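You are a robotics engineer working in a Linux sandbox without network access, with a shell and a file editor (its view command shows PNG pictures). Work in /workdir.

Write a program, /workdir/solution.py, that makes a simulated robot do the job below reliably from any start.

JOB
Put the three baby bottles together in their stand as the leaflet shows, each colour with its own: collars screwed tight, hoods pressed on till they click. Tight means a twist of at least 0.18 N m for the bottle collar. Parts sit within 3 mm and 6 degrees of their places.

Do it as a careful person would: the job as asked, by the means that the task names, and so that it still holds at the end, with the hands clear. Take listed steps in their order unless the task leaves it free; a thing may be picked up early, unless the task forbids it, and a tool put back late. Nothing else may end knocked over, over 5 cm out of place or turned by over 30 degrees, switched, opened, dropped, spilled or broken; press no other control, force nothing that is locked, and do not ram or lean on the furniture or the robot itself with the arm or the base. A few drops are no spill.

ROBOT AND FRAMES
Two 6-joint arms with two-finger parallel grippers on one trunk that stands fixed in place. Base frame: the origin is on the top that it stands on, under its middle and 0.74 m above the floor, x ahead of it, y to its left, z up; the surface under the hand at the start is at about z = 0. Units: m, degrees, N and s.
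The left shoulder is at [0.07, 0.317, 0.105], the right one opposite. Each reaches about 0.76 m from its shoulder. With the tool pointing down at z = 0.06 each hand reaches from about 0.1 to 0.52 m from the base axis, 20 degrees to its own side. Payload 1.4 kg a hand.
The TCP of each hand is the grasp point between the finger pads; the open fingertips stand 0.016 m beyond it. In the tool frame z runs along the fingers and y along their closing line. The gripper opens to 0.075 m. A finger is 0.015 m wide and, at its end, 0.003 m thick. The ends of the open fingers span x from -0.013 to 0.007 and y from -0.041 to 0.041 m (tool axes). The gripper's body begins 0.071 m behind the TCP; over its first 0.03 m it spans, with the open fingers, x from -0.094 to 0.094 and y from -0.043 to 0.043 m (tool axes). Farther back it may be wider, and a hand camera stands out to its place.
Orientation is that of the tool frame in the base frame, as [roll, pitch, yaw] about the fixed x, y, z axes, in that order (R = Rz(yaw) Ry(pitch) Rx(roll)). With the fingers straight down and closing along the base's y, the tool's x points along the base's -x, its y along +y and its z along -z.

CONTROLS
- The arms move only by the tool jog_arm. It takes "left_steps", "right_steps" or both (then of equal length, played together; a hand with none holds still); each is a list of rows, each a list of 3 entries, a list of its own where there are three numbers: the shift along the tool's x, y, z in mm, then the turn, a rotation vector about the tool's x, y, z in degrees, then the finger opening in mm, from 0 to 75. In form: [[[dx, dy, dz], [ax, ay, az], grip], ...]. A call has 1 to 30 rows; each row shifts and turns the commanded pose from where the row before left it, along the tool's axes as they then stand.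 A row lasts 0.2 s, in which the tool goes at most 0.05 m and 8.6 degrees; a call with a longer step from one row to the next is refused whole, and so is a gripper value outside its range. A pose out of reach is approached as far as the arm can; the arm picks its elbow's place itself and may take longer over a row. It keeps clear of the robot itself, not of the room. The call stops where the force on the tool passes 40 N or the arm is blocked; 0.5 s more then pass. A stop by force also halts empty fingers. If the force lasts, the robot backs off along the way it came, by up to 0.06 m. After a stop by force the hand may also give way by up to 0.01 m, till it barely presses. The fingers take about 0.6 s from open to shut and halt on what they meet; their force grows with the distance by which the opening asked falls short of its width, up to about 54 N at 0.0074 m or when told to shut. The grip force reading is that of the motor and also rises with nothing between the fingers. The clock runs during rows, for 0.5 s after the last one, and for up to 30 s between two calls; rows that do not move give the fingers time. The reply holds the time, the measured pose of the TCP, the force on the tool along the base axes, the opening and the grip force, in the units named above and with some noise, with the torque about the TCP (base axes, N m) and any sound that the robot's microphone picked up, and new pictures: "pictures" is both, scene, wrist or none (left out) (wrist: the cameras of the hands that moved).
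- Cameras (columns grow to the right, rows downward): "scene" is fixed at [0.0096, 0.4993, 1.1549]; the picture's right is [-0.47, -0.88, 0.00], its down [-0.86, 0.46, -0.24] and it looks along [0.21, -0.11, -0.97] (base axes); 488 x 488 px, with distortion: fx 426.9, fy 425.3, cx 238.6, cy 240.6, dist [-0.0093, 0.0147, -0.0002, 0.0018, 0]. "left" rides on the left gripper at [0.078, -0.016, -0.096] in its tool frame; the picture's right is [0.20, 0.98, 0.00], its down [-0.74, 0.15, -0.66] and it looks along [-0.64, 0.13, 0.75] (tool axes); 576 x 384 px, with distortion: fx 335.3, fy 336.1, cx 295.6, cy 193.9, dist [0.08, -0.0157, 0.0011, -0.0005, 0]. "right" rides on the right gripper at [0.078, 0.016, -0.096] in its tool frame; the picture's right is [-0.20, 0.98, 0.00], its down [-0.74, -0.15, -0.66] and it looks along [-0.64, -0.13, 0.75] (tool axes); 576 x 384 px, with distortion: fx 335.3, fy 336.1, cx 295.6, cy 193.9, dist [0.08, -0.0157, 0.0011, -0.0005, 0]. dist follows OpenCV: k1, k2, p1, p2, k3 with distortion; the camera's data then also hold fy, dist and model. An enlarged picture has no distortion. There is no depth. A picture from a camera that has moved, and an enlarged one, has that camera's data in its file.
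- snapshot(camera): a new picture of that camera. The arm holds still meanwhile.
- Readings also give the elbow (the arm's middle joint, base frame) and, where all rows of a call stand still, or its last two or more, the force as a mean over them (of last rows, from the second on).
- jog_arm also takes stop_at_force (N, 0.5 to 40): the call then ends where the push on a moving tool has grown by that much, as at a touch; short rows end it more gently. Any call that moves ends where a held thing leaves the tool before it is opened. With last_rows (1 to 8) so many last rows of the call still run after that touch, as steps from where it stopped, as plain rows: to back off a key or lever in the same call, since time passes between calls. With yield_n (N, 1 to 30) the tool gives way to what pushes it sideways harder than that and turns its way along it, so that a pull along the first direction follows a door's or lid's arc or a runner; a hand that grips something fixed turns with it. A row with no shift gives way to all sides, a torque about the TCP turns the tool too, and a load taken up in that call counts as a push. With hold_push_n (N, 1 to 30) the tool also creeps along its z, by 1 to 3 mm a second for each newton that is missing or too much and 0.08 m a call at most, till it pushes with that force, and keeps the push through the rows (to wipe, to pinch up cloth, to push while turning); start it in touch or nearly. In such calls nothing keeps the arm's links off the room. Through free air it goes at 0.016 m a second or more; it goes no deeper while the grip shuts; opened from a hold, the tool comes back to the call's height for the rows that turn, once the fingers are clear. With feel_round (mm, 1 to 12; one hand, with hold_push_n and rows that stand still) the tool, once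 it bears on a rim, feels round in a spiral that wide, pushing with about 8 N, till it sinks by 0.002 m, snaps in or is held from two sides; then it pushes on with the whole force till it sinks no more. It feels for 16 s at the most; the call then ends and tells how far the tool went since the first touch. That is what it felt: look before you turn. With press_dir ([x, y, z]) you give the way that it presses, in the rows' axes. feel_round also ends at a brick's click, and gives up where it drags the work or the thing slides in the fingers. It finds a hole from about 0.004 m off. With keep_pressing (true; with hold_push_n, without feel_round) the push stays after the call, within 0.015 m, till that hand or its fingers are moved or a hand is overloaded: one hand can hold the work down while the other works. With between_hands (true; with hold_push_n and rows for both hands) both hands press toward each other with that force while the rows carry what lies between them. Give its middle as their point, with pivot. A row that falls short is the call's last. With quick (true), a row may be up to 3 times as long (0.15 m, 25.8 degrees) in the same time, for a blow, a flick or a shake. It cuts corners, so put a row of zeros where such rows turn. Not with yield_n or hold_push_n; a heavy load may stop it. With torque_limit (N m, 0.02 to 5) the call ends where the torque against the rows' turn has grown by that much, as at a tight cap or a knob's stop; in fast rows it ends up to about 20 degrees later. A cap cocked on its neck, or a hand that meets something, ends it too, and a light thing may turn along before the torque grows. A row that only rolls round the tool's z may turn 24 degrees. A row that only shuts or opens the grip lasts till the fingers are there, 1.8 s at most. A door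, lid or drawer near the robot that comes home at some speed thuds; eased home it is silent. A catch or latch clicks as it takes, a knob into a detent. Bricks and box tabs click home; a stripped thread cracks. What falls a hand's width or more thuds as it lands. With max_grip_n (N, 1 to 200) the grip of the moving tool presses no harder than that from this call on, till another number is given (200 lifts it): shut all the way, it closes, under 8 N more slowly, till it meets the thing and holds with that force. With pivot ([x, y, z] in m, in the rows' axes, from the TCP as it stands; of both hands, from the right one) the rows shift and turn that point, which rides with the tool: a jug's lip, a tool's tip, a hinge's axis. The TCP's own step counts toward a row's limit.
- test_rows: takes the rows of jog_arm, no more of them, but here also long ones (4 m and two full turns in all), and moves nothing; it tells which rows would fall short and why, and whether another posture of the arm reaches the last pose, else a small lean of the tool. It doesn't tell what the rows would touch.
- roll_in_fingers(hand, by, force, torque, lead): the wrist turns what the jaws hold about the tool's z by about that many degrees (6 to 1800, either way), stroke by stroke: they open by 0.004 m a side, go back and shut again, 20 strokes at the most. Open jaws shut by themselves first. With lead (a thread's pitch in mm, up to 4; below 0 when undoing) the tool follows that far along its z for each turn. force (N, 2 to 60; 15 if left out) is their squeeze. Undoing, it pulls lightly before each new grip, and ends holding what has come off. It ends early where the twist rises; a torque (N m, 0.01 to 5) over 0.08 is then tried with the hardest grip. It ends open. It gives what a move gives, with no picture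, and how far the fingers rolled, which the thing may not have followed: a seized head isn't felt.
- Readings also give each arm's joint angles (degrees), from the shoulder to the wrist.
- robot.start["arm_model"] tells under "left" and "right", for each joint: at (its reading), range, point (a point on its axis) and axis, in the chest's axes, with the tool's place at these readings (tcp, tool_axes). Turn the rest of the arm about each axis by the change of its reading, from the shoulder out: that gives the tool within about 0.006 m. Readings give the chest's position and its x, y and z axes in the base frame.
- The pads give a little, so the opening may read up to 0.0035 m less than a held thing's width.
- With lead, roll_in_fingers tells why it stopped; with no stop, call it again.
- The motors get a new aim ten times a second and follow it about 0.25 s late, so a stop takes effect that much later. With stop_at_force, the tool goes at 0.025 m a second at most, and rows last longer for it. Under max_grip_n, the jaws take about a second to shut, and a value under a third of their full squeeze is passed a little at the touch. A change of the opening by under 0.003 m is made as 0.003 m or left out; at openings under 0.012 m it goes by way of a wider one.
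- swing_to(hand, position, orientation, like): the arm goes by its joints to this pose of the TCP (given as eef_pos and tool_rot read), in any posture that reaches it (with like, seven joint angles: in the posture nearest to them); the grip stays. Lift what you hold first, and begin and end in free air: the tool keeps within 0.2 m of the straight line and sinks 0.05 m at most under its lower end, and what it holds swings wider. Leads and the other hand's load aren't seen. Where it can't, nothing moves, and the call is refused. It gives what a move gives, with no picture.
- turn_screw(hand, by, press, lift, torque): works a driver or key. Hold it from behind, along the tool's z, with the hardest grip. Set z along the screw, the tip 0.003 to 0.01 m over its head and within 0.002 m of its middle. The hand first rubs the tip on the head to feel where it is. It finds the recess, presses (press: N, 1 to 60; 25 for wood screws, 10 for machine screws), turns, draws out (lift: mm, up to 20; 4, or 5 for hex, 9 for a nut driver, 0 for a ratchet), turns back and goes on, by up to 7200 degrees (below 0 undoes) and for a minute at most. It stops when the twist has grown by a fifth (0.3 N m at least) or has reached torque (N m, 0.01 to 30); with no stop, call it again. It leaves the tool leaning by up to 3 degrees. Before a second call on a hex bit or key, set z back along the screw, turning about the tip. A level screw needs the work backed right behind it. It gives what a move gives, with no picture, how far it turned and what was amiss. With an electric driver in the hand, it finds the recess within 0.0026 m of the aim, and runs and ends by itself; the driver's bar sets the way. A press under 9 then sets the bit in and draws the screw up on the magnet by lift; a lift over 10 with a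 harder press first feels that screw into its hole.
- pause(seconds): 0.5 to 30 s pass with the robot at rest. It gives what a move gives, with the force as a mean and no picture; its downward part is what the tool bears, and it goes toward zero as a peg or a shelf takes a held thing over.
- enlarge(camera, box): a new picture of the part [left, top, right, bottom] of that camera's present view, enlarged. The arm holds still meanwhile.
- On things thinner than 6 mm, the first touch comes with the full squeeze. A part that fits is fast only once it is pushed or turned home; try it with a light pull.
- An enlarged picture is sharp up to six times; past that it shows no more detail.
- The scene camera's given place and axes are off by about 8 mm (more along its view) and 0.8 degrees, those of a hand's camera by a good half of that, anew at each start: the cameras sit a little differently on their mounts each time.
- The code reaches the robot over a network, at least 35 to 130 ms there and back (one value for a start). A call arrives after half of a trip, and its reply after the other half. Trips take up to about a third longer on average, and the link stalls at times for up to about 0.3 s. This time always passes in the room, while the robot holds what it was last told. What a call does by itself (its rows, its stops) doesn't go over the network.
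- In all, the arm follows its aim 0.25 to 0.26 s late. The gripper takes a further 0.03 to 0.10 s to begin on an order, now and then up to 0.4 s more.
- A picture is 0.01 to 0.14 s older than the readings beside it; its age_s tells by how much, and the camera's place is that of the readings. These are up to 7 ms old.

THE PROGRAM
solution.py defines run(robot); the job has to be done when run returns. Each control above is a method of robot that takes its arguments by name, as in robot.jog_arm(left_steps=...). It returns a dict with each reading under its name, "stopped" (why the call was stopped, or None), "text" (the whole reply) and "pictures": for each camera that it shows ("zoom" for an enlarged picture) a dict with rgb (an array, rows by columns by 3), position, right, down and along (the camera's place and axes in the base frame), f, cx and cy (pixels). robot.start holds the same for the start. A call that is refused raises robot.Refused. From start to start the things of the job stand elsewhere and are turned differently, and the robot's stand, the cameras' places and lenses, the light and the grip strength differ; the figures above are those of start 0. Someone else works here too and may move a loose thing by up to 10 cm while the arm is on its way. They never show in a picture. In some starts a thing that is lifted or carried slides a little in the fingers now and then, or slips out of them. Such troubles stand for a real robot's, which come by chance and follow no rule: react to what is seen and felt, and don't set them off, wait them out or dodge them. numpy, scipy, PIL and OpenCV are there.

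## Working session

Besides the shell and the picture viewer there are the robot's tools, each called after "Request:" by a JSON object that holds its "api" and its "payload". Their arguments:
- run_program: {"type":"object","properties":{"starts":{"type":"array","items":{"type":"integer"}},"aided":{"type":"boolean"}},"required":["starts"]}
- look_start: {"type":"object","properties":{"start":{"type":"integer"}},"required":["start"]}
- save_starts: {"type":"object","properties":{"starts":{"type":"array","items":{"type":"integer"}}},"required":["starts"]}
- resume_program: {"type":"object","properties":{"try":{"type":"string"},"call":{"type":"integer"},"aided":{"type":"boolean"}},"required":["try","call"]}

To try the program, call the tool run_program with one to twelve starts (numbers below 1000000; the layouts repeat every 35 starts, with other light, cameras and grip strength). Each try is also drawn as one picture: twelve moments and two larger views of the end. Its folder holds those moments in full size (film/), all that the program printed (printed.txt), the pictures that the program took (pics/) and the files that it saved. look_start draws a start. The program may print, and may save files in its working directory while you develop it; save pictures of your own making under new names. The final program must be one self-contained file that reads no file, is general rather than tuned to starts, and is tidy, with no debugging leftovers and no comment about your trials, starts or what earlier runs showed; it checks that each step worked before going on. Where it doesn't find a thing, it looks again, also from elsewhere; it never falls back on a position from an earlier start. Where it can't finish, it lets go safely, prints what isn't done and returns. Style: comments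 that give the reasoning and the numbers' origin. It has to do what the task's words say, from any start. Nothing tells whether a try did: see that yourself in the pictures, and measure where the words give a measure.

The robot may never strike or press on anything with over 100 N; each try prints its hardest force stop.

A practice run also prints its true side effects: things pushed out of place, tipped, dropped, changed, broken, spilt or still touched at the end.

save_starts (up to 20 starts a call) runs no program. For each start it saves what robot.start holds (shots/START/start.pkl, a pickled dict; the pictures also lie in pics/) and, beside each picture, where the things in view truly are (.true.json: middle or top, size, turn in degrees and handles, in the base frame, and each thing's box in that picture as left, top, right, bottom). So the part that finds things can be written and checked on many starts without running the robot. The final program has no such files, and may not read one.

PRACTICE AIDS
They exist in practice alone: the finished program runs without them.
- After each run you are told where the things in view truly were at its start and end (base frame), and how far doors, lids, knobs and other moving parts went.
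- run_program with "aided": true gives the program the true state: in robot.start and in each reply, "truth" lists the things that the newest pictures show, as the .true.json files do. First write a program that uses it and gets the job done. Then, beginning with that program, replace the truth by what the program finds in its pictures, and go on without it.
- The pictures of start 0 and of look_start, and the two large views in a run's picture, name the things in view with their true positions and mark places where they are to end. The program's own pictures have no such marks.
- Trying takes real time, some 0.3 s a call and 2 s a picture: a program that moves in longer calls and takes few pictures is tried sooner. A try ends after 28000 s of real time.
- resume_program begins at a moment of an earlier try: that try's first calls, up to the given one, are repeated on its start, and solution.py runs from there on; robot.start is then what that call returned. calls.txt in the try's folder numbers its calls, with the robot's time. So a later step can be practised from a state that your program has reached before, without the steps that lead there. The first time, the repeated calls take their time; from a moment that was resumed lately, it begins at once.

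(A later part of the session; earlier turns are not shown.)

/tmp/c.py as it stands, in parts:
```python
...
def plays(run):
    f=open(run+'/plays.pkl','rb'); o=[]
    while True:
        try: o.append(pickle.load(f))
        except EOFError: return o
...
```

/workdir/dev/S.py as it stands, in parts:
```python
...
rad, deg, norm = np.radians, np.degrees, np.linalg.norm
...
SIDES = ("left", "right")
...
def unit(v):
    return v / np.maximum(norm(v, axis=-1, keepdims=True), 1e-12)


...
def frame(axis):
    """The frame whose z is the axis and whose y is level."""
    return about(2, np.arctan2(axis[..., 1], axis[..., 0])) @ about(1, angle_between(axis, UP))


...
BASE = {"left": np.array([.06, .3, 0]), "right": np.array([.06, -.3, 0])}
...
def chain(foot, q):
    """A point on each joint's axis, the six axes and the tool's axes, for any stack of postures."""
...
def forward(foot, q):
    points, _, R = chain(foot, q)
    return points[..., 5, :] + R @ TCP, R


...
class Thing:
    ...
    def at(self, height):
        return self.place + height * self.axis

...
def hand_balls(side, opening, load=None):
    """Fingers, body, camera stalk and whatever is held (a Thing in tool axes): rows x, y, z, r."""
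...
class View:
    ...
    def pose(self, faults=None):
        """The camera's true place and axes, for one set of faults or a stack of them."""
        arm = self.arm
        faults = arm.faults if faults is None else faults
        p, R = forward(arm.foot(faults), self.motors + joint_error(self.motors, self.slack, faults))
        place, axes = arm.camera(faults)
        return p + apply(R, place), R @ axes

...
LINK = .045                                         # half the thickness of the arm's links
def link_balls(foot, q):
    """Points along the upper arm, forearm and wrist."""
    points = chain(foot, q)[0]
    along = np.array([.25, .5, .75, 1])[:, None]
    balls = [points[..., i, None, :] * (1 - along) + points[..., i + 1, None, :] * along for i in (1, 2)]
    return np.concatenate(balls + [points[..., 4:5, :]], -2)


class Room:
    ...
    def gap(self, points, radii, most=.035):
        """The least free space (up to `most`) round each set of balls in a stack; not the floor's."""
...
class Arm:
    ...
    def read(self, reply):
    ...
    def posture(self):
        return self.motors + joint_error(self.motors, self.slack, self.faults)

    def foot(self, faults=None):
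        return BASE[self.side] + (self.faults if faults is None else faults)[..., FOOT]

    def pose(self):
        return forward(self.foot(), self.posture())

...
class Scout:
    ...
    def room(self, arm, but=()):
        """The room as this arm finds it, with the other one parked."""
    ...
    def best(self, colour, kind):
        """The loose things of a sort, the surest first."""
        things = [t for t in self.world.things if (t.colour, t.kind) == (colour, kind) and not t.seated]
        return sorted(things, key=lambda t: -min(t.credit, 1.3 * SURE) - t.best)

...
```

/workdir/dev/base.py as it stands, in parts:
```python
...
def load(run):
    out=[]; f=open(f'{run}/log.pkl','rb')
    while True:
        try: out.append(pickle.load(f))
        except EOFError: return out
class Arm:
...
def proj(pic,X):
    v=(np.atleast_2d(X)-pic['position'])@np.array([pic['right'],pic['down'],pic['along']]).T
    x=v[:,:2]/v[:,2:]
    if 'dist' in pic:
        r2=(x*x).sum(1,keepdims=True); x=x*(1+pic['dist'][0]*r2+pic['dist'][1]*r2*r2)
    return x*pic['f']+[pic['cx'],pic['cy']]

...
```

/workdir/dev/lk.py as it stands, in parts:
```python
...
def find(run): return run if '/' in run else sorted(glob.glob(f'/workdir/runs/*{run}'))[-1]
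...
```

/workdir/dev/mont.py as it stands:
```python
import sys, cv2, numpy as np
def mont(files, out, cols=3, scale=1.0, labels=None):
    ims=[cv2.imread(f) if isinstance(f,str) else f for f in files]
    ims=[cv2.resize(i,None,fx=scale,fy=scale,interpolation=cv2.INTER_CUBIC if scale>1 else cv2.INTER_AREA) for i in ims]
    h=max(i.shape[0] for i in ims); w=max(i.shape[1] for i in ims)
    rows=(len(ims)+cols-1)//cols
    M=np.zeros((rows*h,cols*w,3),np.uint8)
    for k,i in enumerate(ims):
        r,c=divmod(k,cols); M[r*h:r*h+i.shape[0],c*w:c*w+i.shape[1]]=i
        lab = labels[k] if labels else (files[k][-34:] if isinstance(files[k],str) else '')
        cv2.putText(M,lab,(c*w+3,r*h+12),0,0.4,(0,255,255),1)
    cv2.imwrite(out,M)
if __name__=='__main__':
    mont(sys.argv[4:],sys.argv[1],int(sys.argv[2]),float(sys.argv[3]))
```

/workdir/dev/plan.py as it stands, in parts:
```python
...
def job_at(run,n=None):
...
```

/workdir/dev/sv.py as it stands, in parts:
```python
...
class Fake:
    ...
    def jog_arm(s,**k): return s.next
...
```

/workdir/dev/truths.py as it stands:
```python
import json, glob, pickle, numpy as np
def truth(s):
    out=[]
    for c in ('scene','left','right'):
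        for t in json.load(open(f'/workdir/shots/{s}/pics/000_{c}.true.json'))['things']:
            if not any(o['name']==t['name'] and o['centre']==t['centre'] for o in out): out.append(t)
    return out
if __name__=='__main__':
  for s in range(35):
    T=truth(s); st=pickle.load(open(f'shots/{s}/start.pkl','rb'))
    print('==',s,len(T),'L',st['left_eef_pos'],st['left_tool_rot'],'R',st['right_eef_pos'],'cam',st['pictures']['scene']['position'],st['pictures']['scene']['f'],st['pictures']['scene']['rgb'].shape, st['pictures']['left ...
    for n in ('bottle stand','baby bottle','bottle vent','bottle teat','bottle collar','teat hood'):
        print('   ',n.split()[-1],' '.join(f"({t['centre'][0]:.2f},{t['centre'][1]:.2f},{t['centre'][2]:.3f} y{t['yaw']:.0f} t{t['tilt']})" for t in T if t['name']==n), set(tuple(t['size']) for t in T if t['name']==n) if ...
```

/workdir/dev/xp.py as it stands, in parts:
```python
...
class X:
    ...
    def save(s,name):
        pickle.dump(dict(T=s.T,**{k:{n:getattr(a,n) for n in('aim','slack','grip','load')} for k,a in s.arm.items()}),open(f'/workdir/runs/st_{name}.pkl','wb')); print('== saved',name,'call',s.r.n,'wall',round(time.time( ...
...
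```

View /workdir/v/a.png

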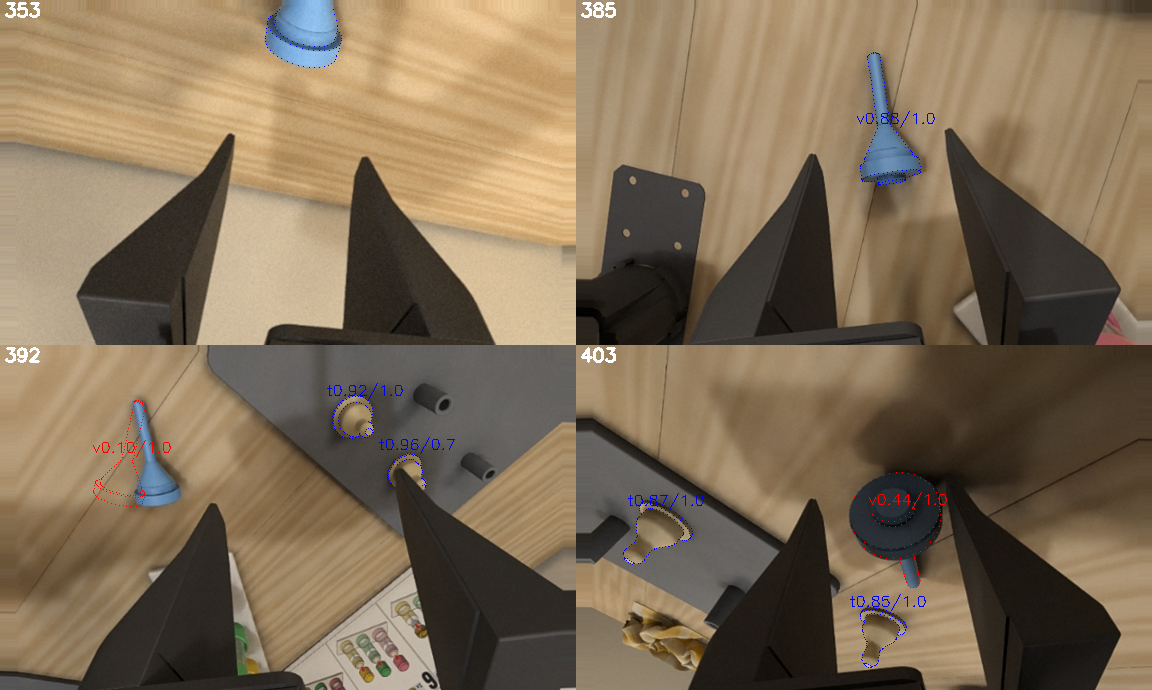

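```bash
cd /workdir; cat dev/plan.py | head -60; cat src/17_hand.py; cat src/10_kin.py | sed -n 1,70p
```

```text
"offline planning on the true layouts"
import sys; sys.path.insert(0,'/workdir/dev')
from sv import *
from truths import truth
def job_of(s):
    st=pickle.load(open(f'/workdir/shots/{s}/start.pkl','rb')); lo=S.lookouts; S.lookouts=lambda a:None; j=Job(Fake(st)); S.lookouts=lo; T=truth(s); n=Counter(); boards=[]
    for t in T:
        k=t['name'].split()[-1]; c=np.array(t['centre'])
        if k=='stand':
            for i,col in zip((-1,0,1),COLOURS):
                r=Thing('ring',col,np.r_[(c+.09*i*about(2,rad(t['yaw']))[:,0])[:2],BOARD],UP); r.seated=True; j.world.add(r,.001,.01); j.stacks[col]=[r]
            mid=c[1]
        elif k in HALF:
            ax=about(2,rad(t['yaw']-90))@about(1,rad(t['tilt']))@UP; x=Thing(k,COLOURS[n[k]%3],c-HALF[k]*ax,ax); n[k]+=1; j.world.add(x,.001,.01); x.credit=2
        elif k=='board': boards.append(c)
    j.wall,j.leaflet,j.floor=min(mid-.75,-.6),(.456 if s==13 else .566,mid-LEAFLET,mid+LEAFLET),BOARD
    j.pegs=[np.array([.33+i*.105,mid+.33]) for i in(-1,0,1)]
    c=j.table.cells; wood=~((abs(c[...,0]-.325)<.16)&(abs(abs(c[...,1]-mid)-.32)<.12))&(norm(c-[j.stacks['pink'][0].place[:2]],axis=-1)>.1)&(abs(c[...,1]-mid)<.52)&(c[...,0]>.1)
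    j.table.counts[0]=5; j.table.sums[0]=5*wood; j.pegs=[]
    return j
LEAFLET=getattr(S,'LEAFLET',.225)
if __name__=='__main__':
  for s in map(int,sys.argv[1:]) if sys.argv[1:] else range(35):
    j=job_of(s); out=[]
    for t in j.world.things:
        if t.kind in('bottle','vent') and t.axis[2]<.5:
            best=(0,)
            for arm in j.arms:
                room=j.room(arm,[t])
                for lean in range(-135,140,5):
                    sc=max(ease(arm,room,grip_on(t,lean,h),t.place[None],t.axis[None],LIFT)[0].max() for h in HANDLING[t.kind].heights)
                    best=max(best,(sc,lean))
            if best[0]<.6: out.append(f'{t.kind}{t.middle()[:2]} az{deg(np.arctan2(t.axis[1],t.axis[0])):.0f} leaf{t.middle()[1]-j.leaflet[2]+LEAFLET:.2f} {np.array(best)}')
    if out: print(s,*out)
def job_at(run,n=None):
    "the job's world as the run knew it after call n"
    from lk import looks,find
    run=find(run); T=pickle.load(open(run+'/table.pkl','rb')); f=open(run+'/log.pkl','rb'); st=pickle.load(f)[3]; st['pictures']={c:getpic(st,c) for c in st['pictures']}
    lo=S.lookouts; S.lookouts=lambda a:None; j=Job(Fake(st)); S.lookouts=lo; K=looks(run); n=n or max(K)
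    for k in sorted(K):
        if k<=n: d=K[k]; j.arms[d['side']=='right'].faults=d['faults']
    for x,h,seated,cr in d['things']:
        t=Thing(*x); t.seated,t.credit,t.holder=seated,cr,h and j.arms[h=='right']; j.world.add(t,.001,.01)
    for t in j.world.things:
        if t.kind=='ring' and t.seated: j.stacks[t.colour]=[t]+sorted([o for o in j.world.things if o.seated and o.kind!='ring' and norm((o.place-t.place)[:2])<.02],key=lambda o:PARTS.index(o.kind))
    j.leaflet,j.pegs,j.floor=T['leaflet'],T['pegs'],BOARD; j.wall=min(np.mean([s[0].place[1] for s in j.stacks.values()])-.75,-.6)
    j.table.counts[:]=5; j.table.sums[:]=5.5*np.array(T['means']); return j
def why(j,t,arm):
    room=j.room(arm,[t])
    for h in HANDLING[t.kind].heights:
      rows=[]
      for lean in range(-145,146,5):
        g=grip_on(t,lean,h); R=frame(t.axis)@about(2,AZIMUTHS)@swing(g.axis,UP); p=t.place-R@g.place
        q=[inverse(arm.foot(),p+l*upward(R),R) for l in(0,LIFT)]; lw=deg(np.minimum(*map(arm.leeway,q))); op=width_of(g)+SPARE
        for i in np.nonzero((lw>0)&(abs(R[:,2,1])<.6))[0]:
            gap=[1000*room.gap_at(arm.foot(),qq[i:i+1],hand_balls(arm.side,op,l))[0] for qq,l in zip(q,(None,g))]; dig=1000*(p[i,2]-lowest_finger(R[i],op)-t.lowest()[2])
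            rows.append((min(lw[i]/10,min(gap)/15,(dig+6)/6,(.6-abs(R[i,2,1]))/.15),lean,lw[i],*gap,dig,R[i,2,1],*deg(q[0][i])))
      for r in sorted(rows)[-3:]: print(arm.side,h,'score lean leeway gaps dig level q',np.array(r).round(1))


# ------------------------------------------------------------------------------ the hand's shape

# Sections through a finger in mm, from its outline in the hand's pictures: z, least and most x,
# and how far its inner and outer face lie beyond half the opening.
FINGER = np.array([(16, -5.1, 6, 0, 2.7), (9.4, -11.7, 6, 0, 3.9), (-10.9, -30.2, 6.1, .9, 7.5),
                   (-48.6, -66.2, 6, 3.6, 23.3), (-57, -90, 7, 3, 27)])


def finger_pieces():
    """A finger as two convex wedges."""
    corners = np.array([[(x1, y0, z), (x1, y1, z), (x0, y0, z), (x0, min(y0 + 3, y1), z)]
                        for z, x0, x1, y0, y1 in FINGER]) / 1000
    return [ConvexHull(piece.reshape(-1, 3)) for piece in (corners[:3], corners[2:])]


def finger_balls():
    balls = []
    for z in (14.5, 10.5, 5, -2, -10, -20, -33, -48):
        x0, x1, y0, y1 = (np.interp(-z, -FINGER[:, 0], FINGER[:, i]) for i in (1, 2, 3, 4))
        r = (y1 - y0) / 2
        count = int((x1 - x0 - 2 * r) / max(5, 1.5 * r)) + 2
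        balls += [(x, y0 + r, z, r) for x in np.linspace(x0 + r, x1 - r, count)]
    return np.array(balls) / 1000


FINGER_PIECES, FINGER_BALLS = finger_pieces(), finger_balls()
OPEN = .075


def behind_fingers(eye, points, opening):
    """Which of the points the fingers hide from the eye; all in tool axes."""
    hidden = np.zeros(len(points), bool)
    for flip in ([1, 1, 1], [1, -1, 1]):
        for piece in FINGER_PIECES:
            normals, offsets = piece.equations[:, :3], piece.equations[:, 3] - .0008
            outside = normals @ (eye * flip - [0, opening / 2, 0]) + offsets
            rate = ((points - eye) * flip) @ normals.T
            cross = -outside / np.where(rate == 0, 1e-12, rate)
            enter, leave = np.where(rate < 0, cross, 0).max(1), np.where(rate >= 0, cross, 1).min(1)
            hidden |= enter < np.minimum(leave, 1)
    return hidden


def hand_balls(side, opening, load=None):
    """Fingers, body, camera stalk and whatever is held (a Thing in tool axes): rows x, y, z, r."""
    y = .016 if side == "right" else -.016
    finger = FINGER_BALLS + [0, opening / 2, 0, 0]
    balls = [finger, finger * [1, -1, 1, 1],
             [(x, s * .028, -.075, .018) for x in (-.078, -.044, -.01) for s in (-1, 0, 1)],
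             [(-.044, 0, z, .045) for z in (-.11, -.14, -.17)],
             [(.082, y, -.1, .019), (.055, y / 2, -.11, .016), (.025, 0, -.115, .018)]]
    for r, low, high in BULK[load.kind] if load else ():
        heights = np.linspace(low + r / 2, high - r / 2, int((high - low) / max(r, 12)) + 1)
        balls.append([(*load.at(h / 1000), 1.1 * r / 1000) for h in heights])
    return np.concatenate(balls)


# ------------------------------------------------------------------------------ kinematics
# Lengths and ranges are those of robot.start["arm_model"], with the angles counted so that
# both arms are alike: R = Rz(q0) Ry(q1 + q2 + q3) Rx(q4) Rz(q5).

BASE = {"left": np.array([.06, .3, 0]), "right": np.array([.06, -.3, 0])}
SHOULDER_OUT, SHOULDER_UP = .02, .105
UPPER_ARM, FOREARM, FOREARM_BEND, WRIST = .264, .25226, rad(13.76), .074
TCP = np.array([.044, 0, .1663])                    # from the wrist point, in tool axes
LOWEST = {"left": rad([-173, -88, 2, -88, -88, -118]), "right": rad([-148, -88, 2, -88, -88, -118])}
HIGHEST = {"left": rad([148, 118, 175, 88, 88, 118]), "right": rad([173, 118, 175, 88, 88, 118])}


def chain(foot, q):
    """A point on each joint's axis, the six axes and the tool's axes, for any stack of postures."""
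    q = np.asarray(q)
    heading = about(2, q[..., 0])
    pitch = q[..., 1] + q[..., 2] + q[..., 3]
    points = [foot + 0 * q[..., :3], foot + heading @ [SHOULDER_OUT, 0, SHOULDER_UP]]
    for length, lean in ((UPPER_ARM, q[..., 1]), (FOREARM, q[..., 1] + q[..., 2] - FOREARM_BEND),
                         (WRIST, pitch)):
        points.append(points[-1] + length * (heading @ about(1, lean))[..., 2])
    wrist = heading @ about(1, pitch)
    R = wrist @ about(0, q[..., 4]) @ about(2, q[..., 5])
    axes = [heading[..., 2]] + 3 * [heading[..., 1]] + [wrist[..., 0], R[..., 2]]
    return np.stack(points + points[-1:], -2), np.stack(axes, -2), R


def forward(foot, q):
    points, _, R = chain(foot, q)
    return points[..., 5, :] + R @ TCP, R


def inverse(foot, p, R):
    """The elbow-up posture for a tool pose; NaN where the wrist is out of reach."""
    w = p - R @ TCP - foot
    heading = np.arctan2(w[..., 1], w[..., 0])
    M = about(2, -heading) @ R
    pitch = np.arctan2(M[..., 0, 2], M[..., 2, 2]) % (2 * np.pi)
    r = np.hypot(w[..., 0], w[..., 1]) - SHOULDER_OUT - WRIST * np.sin(pitch)
    z = w[..., 2] - SHOULDER_UP - WRIST * np.cos(pitch)
    c = (r * r + z * z - UPPER_ARM ** 2 - FOREARM ** 2) / (2 * UPPER_ARM * FOREARM)
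    bend = np.where(abs(c) < 1, np.arccos(np.clip(c, -1, 1)), np.nan)
    lean = np.arctan2(r, z) - np.arctan2(FOREARM * np.sin(bend), UPPER_ARM + FOREARM * c)
    elbow = bend + FOREARM_BEND
    return np.stack([heading, lean, elbow, pitch - lean - elbow,
                     -np.arcsin(np.clip(M[..., 1, 2], -1, 1)),
                     np.arctan2(M[..., 1, 0], M[..., 1, 1])], -1)


def jacobian(foot, q, point):
    """How far a point that rides on the tool shifts (last axis) per turn of each joint."""
    points, axes, _ = chain(foot, q)
    return np.cross(axes, point[..., None, :] - points)


def weight_torque(q):
    """Torque of the arm's weight on each joint. The masses (kg) are rough ones for an arm of
    this size: they only give the sag its shape, its amount is fitted."""
    points, axes, R = chain(0, q)
    middles = (points[..., 1:5, :] + points[..., 2:, :]) / 2
    middles = np.concatenate([middles, (points[..., 5, :] + R @ [.005, 0, .07])[..., None, :]], -2)
    weights = -9.81 * np.array([1.47, .98, .47, .4, .7])
    carried = np.triu(np.ones((6, 6)))[:, 1:] * weights
    lever = carried @ middles - carried.sum(1)[:, None] * points
    return np.sum(axes * np.cross(lever, UP), -1)
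```

```bash
cd /workdir; cat > /tmp/h.py <<'E'
import sys; sys.path.insert(0,'/workdir/dev')
from plan import *
from lk import *
run=find('022_start5'); L=load(run)
j=job_at('022_start5',386); arm=j.arms[1]
v=[t for t in j.world.things if t.kind=='vent' and t.axis[2]<.5][0]; print(v.place,v.axis, v.at(.075))
import pickle
f=open(run+'/plays.pkl','rb'); P={}
while True:
    try: r=pickle.load(f); P[r['n']]=r
    except EOFError: break
for n in (386,387,388,389,402,404):
    arm.read(L[n][3]); q=arm.posture(); p,R=arm.pose(); b=hand_balls('right',.054); w=p+b[:,:3]@R.T
    loc=(w-v.place)@frame(v.axis)
    g=j.room(arm).gap(w[:,None],b[:,3:]); i=g.argmin(); lo=(w[:,2]-b[:,3]).argmin()
    print(n,'p',p*1000,'Ry',R[:,1].round(2),'vent in tool',(v.at(.075)-p)@R*1000,'gap',(1000*g[i]).round(1),b[i]*1000,'lowest',((w[lo,2]-b[lo,3])*1000).round(1),b[lo]*1000,'aim-m',deg(P[n]['aim1']-P[n]['m1']).round(1), 'q',deg(q).round())
E
python3 /tmp/h.py
```

```text
[ 0.19 -0.09  0.01] [ 0.36 -0.91  0.21] [ 0.22 -0.16  0.02]
386 p [ 218.62 -160.73   68.48] Ry [ 0.93  0.37 -0.  ] vent in tool [-23.45  -1.16  41.31] gap 18.5 [-78.  28. -75.  18.] lowest 52.0 [-5.11 28.49 14.5   1.49] aim-m [-0.7  0.2  0.4 -0.5  1.4  0.3] q [  7.  -7. 137.  59. -31.  73.]
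387 p [ 233.34 -156.79   40.78] Ry [0.93 0.36 0.08] vent in tool [ -6.1  -17.91  17.75] gap -8.2 [ -5.11 -28.49  14.5    1.49] lowest 21.9 [ -5.11 -28.49  14.5    1.49] aim-m [-1.1  0.5 -0.1  5.1  0.8 -1.5] q [  7.  -4. 141.  47. -32.  73.]
388 p [ 234.48 -157.2    41.09] Ry [0.93 0.36 0.08] vent in tool [ -5.78 -18.82  18.32] gap -8.3 [ -0.3  -28.49  14.5    1.49] lowest 22.4 [ -5.11 -28.49  14.5    1.49] aim-m [-0.7  0.2  0.1  4.9  1.  -1.5] q [  7.  -3. 141.  47. -32.  73.]
389 p [ 239.81 -152.95   40.38] Ry [0.93 0.34 0.1 ] vent in tool [ -6.92 -25.56  15.65] gap -11.4 [ -0.3  -28.49  14.5    1.49] lowest 21.2 [ -5.11 -28.49  14.5    1.49] aim-m [-0.8 -0.  -0.2  2.1  0.3 -1.8] q [  8.  -3. 141.  45. -32.  75.]
402 p [ 249.44 -141.26   28.81] Ry [-0.64 -0.69 -0.35] vent in tool [-12.59  35.73  -3.37] gap -12.9 [-16.47  31.1  -10.     3.24] lowest 3.3 [ 4.51 28.49 14.5   1.49] aim-m [-0.1 -0.3 -0.4  1.5 -1.3 -0. ] q [ 45. -21. 147.  34.  -9. -92.]
404 p [ 249.64 -141.77   28.47] Ry [-0.64 -0.69 -0.35] vent in tool [-13.12  35.38  -3.63] gap -12.9 [-14.84  30.21  -2.     2.71] lowest 3.0 [ 4.51 28.49 14.5   1.49] aim-m [-0.2  0.  -0.1  0.2 -0.5 -0.2] q [ 45. -21. 147.  33.  -8. -92.]
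```

```bash
cd /workdir; cat >> /tmp/h.py <<'E'
arm.read(L[387][3]); q=arm.posture(); p,R=arm.pose(); print(R.round(2)); print((chain(arm.foot(),q)[0]*1000).round())
b=hand_balls('right',.054)[-15:]; print(np.c_[b*1000,(p+b[:,:3]@R.T)*1000].round())
for n in range(384,391):
    d=L[n][3]
    if 'right_ft_force' in d: print(n,d['right_ft_force'],d['right_ft_torque'],d['right_joint angles'],d['stopped'], d['text'][-200:] if n in(387,) else '')
print([(t['name'],np.round(t['centre'],2)) for t in L[385][3]['truth']])
print(np.array([r[0]+r[1] for r in L[387][2]['right_steps']]).round(2))
E
python3 /tmp/h.py | tail -45; ls runs/022_start5 runs/022_start5/film
```

```text
[ 0.19 -0.09  0.01] [ 0.36 -0.91  0.21] [ 0.22 -0.16  0.02]
386 p [ 218.62 -160.73   68.48] Ry [ 0.93  0.37 -0.  ] vent in tool [-23.45  -1.16  41.31] gap 18.5 [-78.  28. -75.  18.] lowest 52.0 [-5.11 28.49 14.5   1.49] aim-m [-0.7  0.2  0.4 -0.5  1.4  0.3] q [  7.  -7. 137.  59. -31.  73.]
387 p [ 233.34 -156.79   40.78] Ry [0.93 0.36 0.08] vent in tool [ -6.1  -17.91  17.75] gap -8.2 [ -5.11 -28.49  14.5    1.49] lowest 21.9 [ -5.11 -28.49  14.5    1.49] aim-m [-1.1  0.5 -0.1  5.1  0.8 -1.5] q [  7.  -4. 141.  47. -32.  73.]
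388 p [ 234.48 -157.2    41.09] Ry [0.93 0.36 0.08] vent in tool [ -5.78 -18.82  18.32] gap -8.3 [ -0.3  -28.49  14.5    1.49] lowest 22.4 [ -5.11 -28.49  14.5    1.49] aim-m [-0.7  0.2  0.1  4.9  1.  -1.5] q [  7.  -3. 141.  47. -32.  73.]
389 p [ 239.81 -152.95   40.38] Ry [0.93 0.34 0.1 ] vent in tool [ -6.92 -25.56  15.65] gap -11.4 [ -0.3  -28.49  14.5    1.49] lowest 21.2 [ -5.11 -28.49  14.5    1.49] aim-m [-0.8 -0.  -0.2  2.1  0.3 -1.8] q [  8.  -3. 141.  45. -32.  75.]
402 p [ 249.44 -141.26   28.81] Ry [-0.64 -0.69 -0.35] vent in tool [-12.59  35.73  -3.37] gap -12.9 [-16.47  31.1  -10.     3.24] lowest 3.3 [ 4.51 28.49 14.5   1.49] aim-m [-0.1 -0.3 -0.4  1.5 -1.3 -0. ] q [ 45. -21. 147.  34.  -9. -92.]
404 p [ 249.64 -141.77   28.47] Ry [-0.64 -0.69 -0.35] vent in tool [-13.12  35.38  -3.63] gap -12.9 [-14.84  30.21  -2.     2.71] lowest 3.0 [ 4.51 28.49 14.5   1.49] aim-m [-0.2  0.  -0.1  0.2 -0.5 -0.2] q [ 45. -21. 147.  33.  -8. -92.]
[[-0.35  0.93 -0.13]
 [ 0.78  0.36  0.52]
 [ 0.53  0.08 -0.85]]
[[  62. -303.    3.]
 [  82. -300.  108.]
 [  66. -302.  371.]
 [ 275. -276.  232.]
 [ 270. -277.  158.]
 [ 270. -277.  158.]]
[[ -78.  -28.  -75.   18.  244. -266.   61.]
 [ -78.    0.  -75.   18.  270. -256.   63.]
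 [ -78.   28.  -75.   18.  296. -246.   66.]
 [ -44.  -28.  -75.   18.  232. -240.   79.]
 [ -44.    0.  -75.   18.  258. -230.   81.]
 [ -44.   28.  -75.   18.  284. -220.   84.]
 [ -10.  -28.  -75.   18.  220. -213.   97.]
 [ -10.    0.  -75.   18.  246. -203.   99.]
 [ -10.   28.  -75.   18.  272. -193.  101.]
 [ -44.    0. -110.   45.  263. -248.  111.]
 [ -44.    0. -140.   45.  266. -263.  136.]
 [ -44.    0. -170.   45.  270. -279.  162.]
 [  82.   16. -100.   19.  232. -139.  170.]
 [  55.    8. -110.   16.  235. -168.  163.]
 [  25.    0. -115.   18.  239. -197.  151.]]
384 [-1.5, 1.4, -0.2] [0.0, 0.01, 0.05] [7.7, -9.5, 0.0, 131.8, 66.0, 58.8, 70.8] None 
386 [-1.3, -1.1, 0.8] [0.04, 0.02, 0.04] [7.3, -6.8, 0.0, 136.7, 58.4, 60.1, 72.2] None 
387 [-6.5, -0.6, 6.0] [-0.17, -0.53, -0.47] [7.5, -3.7, 0.0, 140.6, 46.3, 59.6, 72.5] stopped in row 5 (right hand): the force on the tool changed by as much as was asked; the commanded pose now lies on the row's line, as far along as the tool got 1.0, -0.0001], [-0.0002, 0.0001, 1.0]]
stopped in row 5 (right hand): the force on the tool changed by as much as was asked; the commanded pose now lies on the row's line, as far along as the tool got
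388 [-6.8, -0.1, 5.9] [-0.13, -0.49, -0.46] [7.2, -3.5, 0.0, 140.5, 46.4, 59.3, 72.6] stopped in row 3 (right hand): the force on the tool changed by as much as was asked; the commanded pose now lies on the row's line, as far along as the tool got 
389 [-2.5, 0.0, 1.9] [-0.18, -0.15, -0.31] [8.0, -3.4, 0.0, 140.7, 44.2, 59.1, 74.5] None 
390 [1.1, 0.9, -1.3] [-0.02, 0.0, -0.01] [7.1, -10.6, 0.0, 134.8, 55.2, 59.1, 73.0] None 
[('bottle stand', array([ 0.42, -0.29,  0.02])), ('baby bottle', array([ 0.35, -0.24,  0.06])), ('bottle vent', array([ 0.35, -0.24,  0.09])), ('bottle teat', array([ 0.17, -0.02,  0.02])), ('baby bottle', array([ 0.42, -0.29,  0.06])), ('bottle vent', array([ 0.21, -0.13,  0.01])), ('bottle teat', array([0.34, 0.02, 0.03])), ('baby bottle', array([ 0.49, -0.34,  0.06])), ('bottle vent', array([ 0.42, -0.29,  0.09])), ('bottle teat', array([0.43, 0.02, 0.03])), ('bottle collar', array([ 0.55, -0.5 ,  0.02])), ('teat hood', array([ 0.36, -0.58,  0.03])), ('bottle collar', array([ 0.2 , -0.61,  0.02])), ('teat hood', array([ 0.44, -0.57,  0.03])), ('bottle collar', array([ 0.4 , -0.66,  0.02])), ('teat hood', array([ 0.2 , -0.44,  0.03]))]
[[-3.66 -0.8   8.59 -0.06  0.49 -1.05]
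 [-3.41 -0.04  8.46 -0.1   0.6  -0.09]
 [-4.65 -0.44  8.71  0.04  0.21 -0.09]
 [-4.68 -0.44  8.69  0.03  0.21 -0.09]
 [ 0.    0.    0.    0.    0.    0.  ]
 [ 0.    0.    0.    0.    0.    0.  ]]
runs/022_start5:
S.py
calls.txt
film
film.png
log.pkl
looks.pkl
pics
plays.pkl
printed.txt
solution.py
table.pkl
trace.txt

runs/022_start5/film:
00_0s.png
01_54s.png
02_97s.png
03_167s.png
04_272s.png
05_384s.png
06_587s.png
07_766s.png
08_944s.png
09_1163s.png
10_1363s.png
11_1664s.png
```

```bash
cd /workdir; cat > /tmp/i.py <<'E'
import sys,glob,pickle; sys.path.insert(0,'/workdir/dev')
from S import *
np.set_printoptions(precision=1,suppress=True,linewidth=200)
for run in sorted(glob.glob('runs/0*/plays.pkl')):
    f=open(run,'rb'); last=-9
    while True:
        try: r=pickle.load(f)
        except EOFError: break
        lag=deg(r['aim1']-r['m1']); lag0=deg(r['aim0']-r['m0'])
        if r['by'] in('slide','follow') and abs(lag-lag0).max()>2.6 and abs(lag).max()>2.6 and r['n']>last+3:
            last=r['n']; print(run[5:16],r['n'],r['side'][0],r['by'],r['ok'],lag,'q',deg(r['m1']).round(),'F',r['F'],'p',(forward(BASE[r['side']],r['m1'])[0]*1000).round())
E
python3 /tmp/i.py | cut -c1-200 | tail -40
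```

```text
019_start1/ 62 r follow True [ -5.1   5.2 -13.6  32.8  -3.5 -24. ] q [ 39.   1. 108.  47. -50. 103.] F [ 2.5 -0.1  1.5] p [229.  36. 214.]
019_start1/ 68 r follow True [ 2.9 -0.9 -5.6 17.3 14.5  1.3] q [ 59.  33.  59.  40. -19. 102.] F [-3.  -4.6 -2.5] p [277. 244. 236.]
019_start1/ 78 r follow True [151.9  57.4 -55.9 -18.  -15.3  42.5] q [-106.  -16.  108.   78.  -41.   32.] F [ 0.6 -0.8 -0.7] p [ 129. -519.  221.]
019_start1/ 86 r follow True [-113.6   -2.   -11.7    8.3   41.1  -79. ] q [ 38. -23. 116.  73. -42.  81.] F [-1.  -1.2 -1.4] p [126. -64. 230.]
019_start2/ 30 r follow True [  1.1  -2.6   1.3   8.3  13.1 -31.5] q [ 43.  33.  70.  34. -51. 104.] F [0.2 0.5 1. ] p [339. 168. 232.]
019_start2/ 40 r follow True [134.2  58.8 -46.7 -40.6 -19.6 101.7] q [-75. -25. 105.  79.  -0.   3.] F [ 0.  -1.   1.1] p [ 110. -476.  207.]
019_start3/ 92 l follow True [-0.3 -1.1  4.  -4.4  0.9 -2.6] q [ 103.   19.   82.   37.   37. -100.] F [-0.1  1.4  0.8] p [ 79. 802. 233.]
019_start3/ 117 l follow True [ 0.3 -0.7  1.3 -2.9 -0.9 -0.2] q [  3. -17. 117.  46.   2.   7.] F [1.1 1.1 0.8] p [353. 311. 150.]
019_start5/ 147 r follow True [ -6.2  -0.    1.7  -1.1 -29.4 -48.3] q [53. 47. 34. 70.  9. 14.] F [-2.5 -5.  -2.3] p [389. 109. 156.]
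019_start5/ 192 r follow True [ 0.2 -1.7  3.6 -1.4  1.4  2.9] q [59. 47. 31. 81.  1.  1.] F [-3.4 -4.4 -1.7] p [313. 115. 157.]
019_start5/ 227 r follow True [-1.  -1.1  3.5 -1.1 -1.7  0.1] q [-74. -24. 101.  81.   4.  -1.] F [ 1.3 -0.1  1. ] p [ 103. -484.  221.]
019_start5/ 248 l follow True [-73.2  55.3 -34.5  -8.6  44.2 -42.4] q [ 75. -25. 105.  78.  -0.   1.] F [0.9 0.5 1.9] p [107. 481. 207.]
022_start1/ 658 r follow True [ 2.4 -0.6  0.3 -0.3  1.4  4.6] q [  9. -26. 109.  79.  -2.  -1.] F [1.1 0.  1.7] p [ 231. -269.  193.]
022_start1/ 805 r follow True [ 1.9  0.3  0.1 -0.   2.2  2.7] q [ 10. -29. 103.  81.  -4.  -4.] F [1.2 0.  1.7] p [ 228. -263.  225.]
022_start12 231 l follow True [-0.4  0.2  1.3 -2.7 -1.4 -0.7] q [-41. -32. 118.  73.   6. -29.] F [1.2 0.4 0.8] p [161. 161. 170.]
022_start12 933 l follow True [-2.1 -2.5  3.7 -1.7 -0.5  1.7] q [-43.  26.  62.  70.  -9.  26.] F [-3.5  2.3 -2.2] p [407.  41. 180.]
022_start12 945 l slide True [-1.3 -2.6  4.9 -2.3  0.4  1.3] q [-35.  54.  26.  71.   2.   2.] F [-2.   0.5 -0.8] p [498. -17. 126.]
022_start12 972 l follow True [-0.8 -2.2  5.1 -3.   0.2  1.5] q [-61.  46.  44.  58.   4.   5.] F [ 0.8 -1.7  1.4] p [ 319. -180.  129.]
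022_start12 1030 l follow True [-0.8 -1.6  3.5 -2.1 -1.4  1.6] q [-70.  27.  71.  72.  17.  81.] F [-2.6  4.3 -1.6] p [ 195. -105.  122.]
022_start12 1043 l follow True [ 1.7 -1.4  2.5 -3.4  2.6  1.5] q [  6. -22.  99.  79.  -4.  -5.] F [1.5 0.  3.2] p [262. 328. 229.]
022_start2/ 193 l follow True [-0.2 -0.6  1.6 -3.4 -0.1 -1.6] q [  3. -42. 143.  23.   1.   4.] F [-0.1 -0.3  2. ] p [331. 312. 144.]
022_start2/ 262 l follow True [-0.6 -0.6  2.3 -4.7  0.4 -0.7] q [  6. -31. 131.  70.  27.  73.] F [0.4 0.3 1. ] p [227. 279. 107.]
022_start2/ 794 l follow True [-3.5  2.  -2.2  0.  -1.3 -2. ] q [ 78. -28. 107.  77.   0.   3.] F [1.2 1.7 1.5] p [ 95. 479. 205.]
022_start2/ 798 l follow True [ 1.1 -1.7  4.1 -2.   0.7  0.5] q [-78.  33.  62.  56.  -1.  -0.] F [-1.1  2.8 -1.1] p [ 164. -182.  133.]
022_start5/ 133 r slide True [ 0.   1.6 -3.1  2.4 -0.4  0.1] q [32. 46. 35. 67.  3.  3.] F [-4.7 -2.6 -3. ] p [511. -21. 156.]
022_start5/ 237 l follow True [-0.4  2.8 -5.3  1.3  0.7 -1.2] q [-57.  50.  37.  22.  11.   7.] F [ 2.  -2.2  2.3] p [ 412. -278.  225.]
022_start5/ 270 l follow True [-0.6  0.4 -4.2  3.4 -2.2  0.2] q [ 75. -26. 109.  75.   1.   1.] F [-0.3  1.1  1.2] p [110. 482. 191.]
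022_start5/ 319 l slide True [-0.7  1.3 -2.6  3.   1.3 -1.1] q [-58.  48.  40.  75.  -5. -12.] F [-3.   4.5 -2.8] p [ 322. -112.  102.]
022_start5/ 387 r slide False [-1.1  0.5 -0.1  5.1  0.8 -1.5] q [  8.  -4. 141.  46. -30.  73.] F [-6.5 -0.6  6. ] p [ 233. -156.   36.]
022_start5/ 860 r follow True [-1.1 -2.5  5.5 -3.9 -1.5  1.5] q [-71.  32.  67.  60. -40.  99.] F [-0.4  4.5 -0.9] p [ 351. -705.  185.]
```

```bash
cd /workdir; sed -n 384,390p runs/022_start5/calls.txt | cut -c1-200; cat > solution.py <<'E'
import numpy as np, cv2
def run(robot):
    rows=[[[-3.66,-.8,8.59],[-.06,.49,-1.05],54],[[-3.41,-.04,8.46],[-.1,.6,-.09],54],[[-4.65,-.44,8.71],[.04,.21,-.09],54],[[-4.68,-.44,8.69],[.03,.21,-.09],54]]
    for i,row in enumerate(rows):
        r=robot.jog_arm(right_steps=[row]+2*[[[0,0,0],[0,0,0],54]],pictures='both')
        print(r['right_joint angles'],r['right_eef_pos'],r['right_ft_force'],r['right_ft_torque'],r['stopped'])
    robot.enlarge(camera='scene',box=[300,200,440,340])
E
```

```text
384 677.8 s jog_arm
385 677.8 s snapshot
386 679.3 s jog_arm
387 681.6 s jog_arm
388 683.0 s jog_arm
389 684.2 s jog_arm
390 686.0 s jog_arm
```

Request:
{"api": "resume_program", "payload": {"try": "022_start5", "call": 386, "aided": true}}

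```text
start 5: the program ran to its end; ended at 685 s after 5 calls; force stops 0; side effects: feeder bottle pink is still touched; feeder vent0 is still touched; picture: runs/024_start5/film.png
truly, at the start (base frame, m): bottle stand middle [0.416, -0.289, 0.016], turned -37.0 degrees; baby bottle middle [0.395, 0.11, 0.063], turned 78.0 degrees; bottle vent middle [0.193, 0.133, 0.012], turned -157.0 degrees; bottle teat middle [0.169, -0.017, 0.019], turned 136.0 degrees; baby bottle middle [0.512, -0.02, 0.063], turned -125.0 degrees; bottle vent middle [0.545, 0.248, 0.012], turned -85.0 degrees; bottle teat middle [0.339, 0.016, 0.027], turned 35.0 degrees; baby bottle middle [0.31, 0.111, 0.063], turned 120.0 degrees; bottle vent middle [0.415, 0.202, 0.017], turned 2.0 degrees; bottle teat middle [0.428, 0.018, 0.027], turned -90.0 degrees; bottle collar middle [0.548, -0.502, 0.019], turned -1.0 degrees; teat hood middle [0.356, -0.581, 0.032], turned -167.0 degrees; bottle collar middle [0.203, -0.607, 0.019], turned 88.0 degrees; teat hood middle [0.445, -0.566, 0.032], turned 3.0 degrees; bottle collar middle [0.399, -0.655, 0.022], turned -2.0 degrees; teat hood middle [0.198, -0.445, 0.028], turned 82.0 degrees
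truly, at the end (base frame, m): bottle stand middle [0.417, -0.289, 0.016], turned -37.0 degrees; baby bottle middle [0.349, -0.236, 0.065], turned -2.0 degrees; bottle teat middle [0.169, -0.017, 0.019], turned 136.0 degrees; bottle vent middle [0.219, -0.122, 0.012], turned -158.0 degrees; bottle teat middle [0.339, 0.016, 0.027], turned 35.0 degrees; bottle vent middle [0.417, -0.289, 0.091], turned 23.0 degrees; bottle teat middle [0.428, 0.018, 0.027], turned -90.0 degrees; teat hood middle [0.356, -0.581, 0.032], turned -167.0 degrees; bottle collar middle [0.399, -0.655, 0.022], turned -2.0 degrees; teat hood middle [0.198, -0.445, 0.028], turned 82.0 degrees; drip dish middle [0.095, 0.465, 0.023], turned -90.0 degrees; drying board middle [0.055, 0.51, 0.004], turned -90.0 degrees; yellow towel middle [0.284, 0.496, 0.015], its own corners [[0.179, 0.369, 0.001], [0.37, 0.378, 0.002], [0.381, 0.619, 0.001], [0.188, 0.613, 0.001]], 33% lying open; drying board middle [0.375, 0.085, 0.022], turned -90.0 degrees; leaflet middle [0.665, -0.23, 0.133], turned -90.0 degrees; drying board middle [0.377, -0.565, 0.004], turned -87.0 degrees
[7.3, -5.7, 0.0, 138.4, 55.4, 60.0, 72.0] [0.2164, -0.1597, 0.0524] [0.3, 0.4, 1.5] [0.02, 0.08, -0.02] None
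[7.4, -4.3, 0.0, 139.4, 52.1, 60.0, 71.7] [0.2203, -0.1589, 0.0432] [0.1, 1.3, 1.9] [-0.04, -0.03, 0.0] None
[7.5, -3.3, 0.0, 140.6, 46.9, 59.9, 71.7] [0.2295, -0.1567, 0.0342] [-1.5, 0.6, 4.7] [-0.01, -0.31, -0.14] None
[7.4, -3.5, 0.0, 141.2, 45.3, 58.9, 73.0] [0.2327, -0.1546, 0.0339] [-5.5, 0.2, 3.8] [0.19, -0.34, -0.45] stopped in row 3 (right hand): the arm was blocked (forearm on something outside); the commanded pose is now the measured one
```

```bash
cd /workdir; ls runs/024_start5/pics runs/024_start5/film; python3 - <<'E'
from PIL import Image
import glob
f=sorted(glob.glob('/workdir/runs/024_start5/pics/*zoom*.png'))[-1]; a=Image.open(f); print(a.size)
b=Image.open(sorted(glob.glob('/workdir/runs/024_start5/pics/*scene.png'))[-1])
c=Image.new('RGB',(a.size[0]+488,max(a.size[1],488))); c.paste(a,(0,0)); c.paste(b,(a.size[0],0)); c.save('/workdir/v/a.png')
E
```

```text
runs/024_start5/film:
00_0s.png
01_22s.png
02_68s.png
03_97s.png
04_143s.png
05_188s.png
06_272s.png
07_342s.png
08_475s.png
09_587s.png
10_683s.png
11_685s.png

runs/024_start5/pics:
434_right.json
434_right.png
434_scene.json
434_scene.png
435_right.json
435_right.png
435_scene.json
435_scene.png
436_right.json
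436_right.png
436_scene.json
436_scene.png
437_right.json
437_right.png
437_scene.json
437_scene.png
438_zoom.json
438_zoom.png
(488, 488)
```

View /workdir/runs/024_start5/film.png

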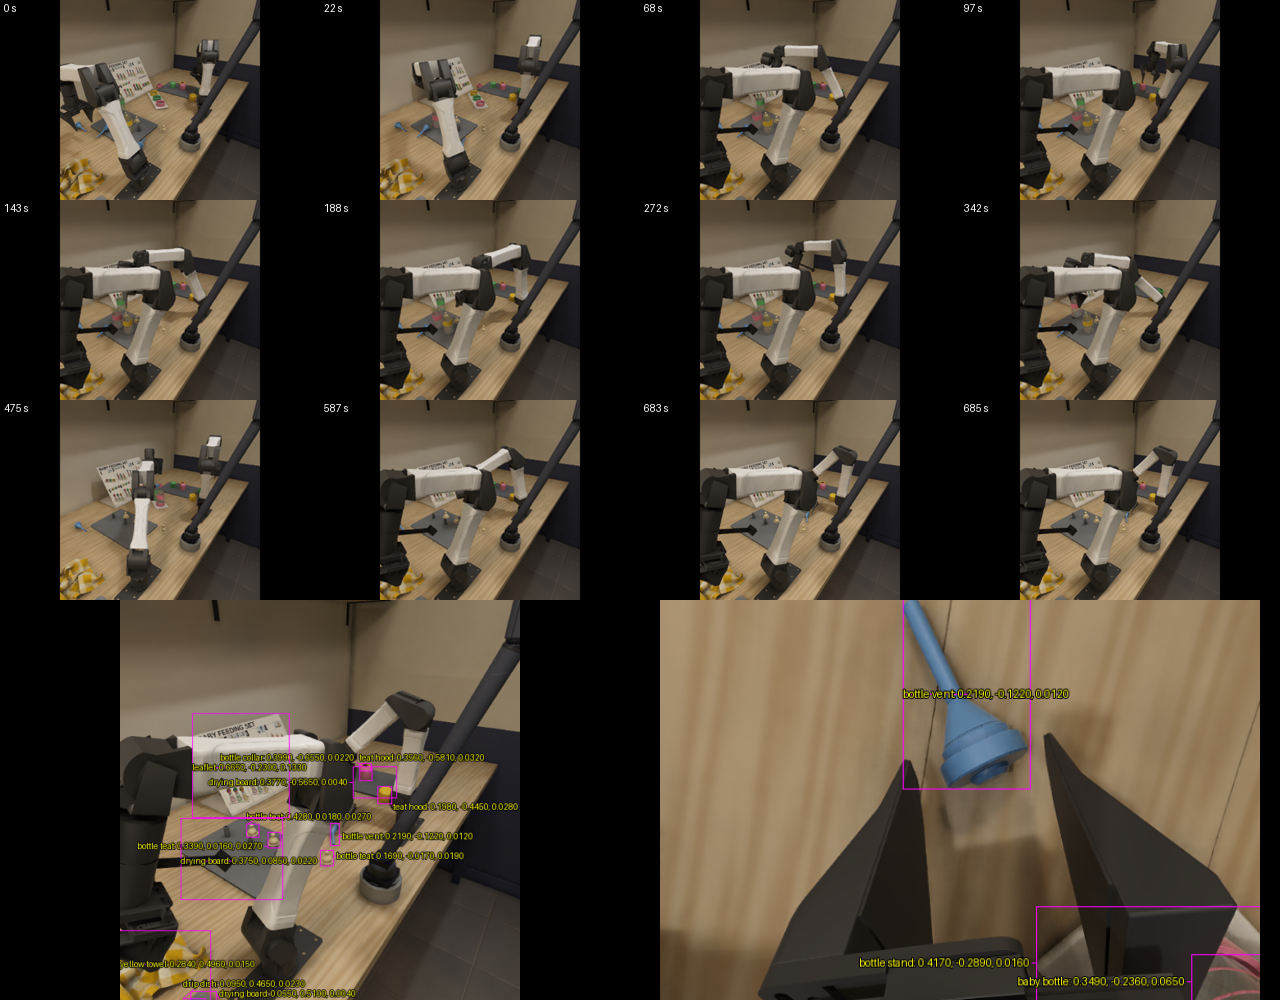

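```bash
cd /workdir; cat > dev/ov.py <<'E'
"overlay of the arm's balls on start scene pictures"
import sys; sys.path.insert(0,'/workdir/dev')
from sv import *
from base import proj
out=[]
for s in map(int,sys.argv[1:]):
    st=pickle.load(open(f'/workdir/shots/{s}/start.pkl','rb')); pic=st['pictures']['scene']; Z=3
    im=cv2.resize(np.uint8(255*(pic['rgb']/255)**.6)[...,::-1].copy(),None,fx=Z,fy=Z,interpolation=cv2.INTER_CUBIC); best=[]
    for side in SIDES:
        a=Arm(Fake(st),side); q=a.motors; p,R=a.pose(); h=hand_balls(side,.075)[-15:]; l=link_balls(a.foot(),q)
        B=np.r_[np.c_[p+h[:,:3]@R.T,h[:,3]],l if l.shape[1]==4 else np.c_[l,[LINK]*len(l)]]
        for b in B:
            d=(b[:3]-pic['position'])@pic['along']; u=proj(pic,b[:3])[0]*Z+1
            cv2.circle(im,tuple(np.int32(u)),int(b[3]*pic['f']/d*Z),(0,255,0),1)
        w=chain(a.foot(),q)[0][4]; u=np.int32(proj(pic,w)[0]*Z); d=(w-pic['position'])@pic['along']; r=int(.19*pic['f']/d*Z)
        ax=chain(0,q)[1][3]; side_on=abs(unit(w-pic['position'])@ax)
        if 50<u.min() and u.max()<488*Z-50: best.append((side_on/d**.3,u,r))
    if not best: continue
    sc,u,r=max(best,key=lambda b:b[0]); big=cv2.copyMakeBorder(im,r,r,r,r,0)
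    out.append((sc,s,cv2.resize(big[u[1]:u[1]+2*r,u[0]:u[0]+2*r],(480,480))))
out.sort(key=lambda o:-o[0]); print([(round(o[0],2),o[1]) for o in out[:6]])
cv2.imwrite('/workdir/v/a.png',np.vstack([np.hstack([o[2] for o in out[i:i+3]]) for i in (0,3)]))
E
python3 dev/ov.py $(seq 0 34)
```

```text
[(np.float64(1.1), 34), (np.float64(0.85), 30), (np.float64(0.79), 26), (np.float64(0.79), 32), (np.float64(0.78), 14), (np.float64(0.78), 2)]
```

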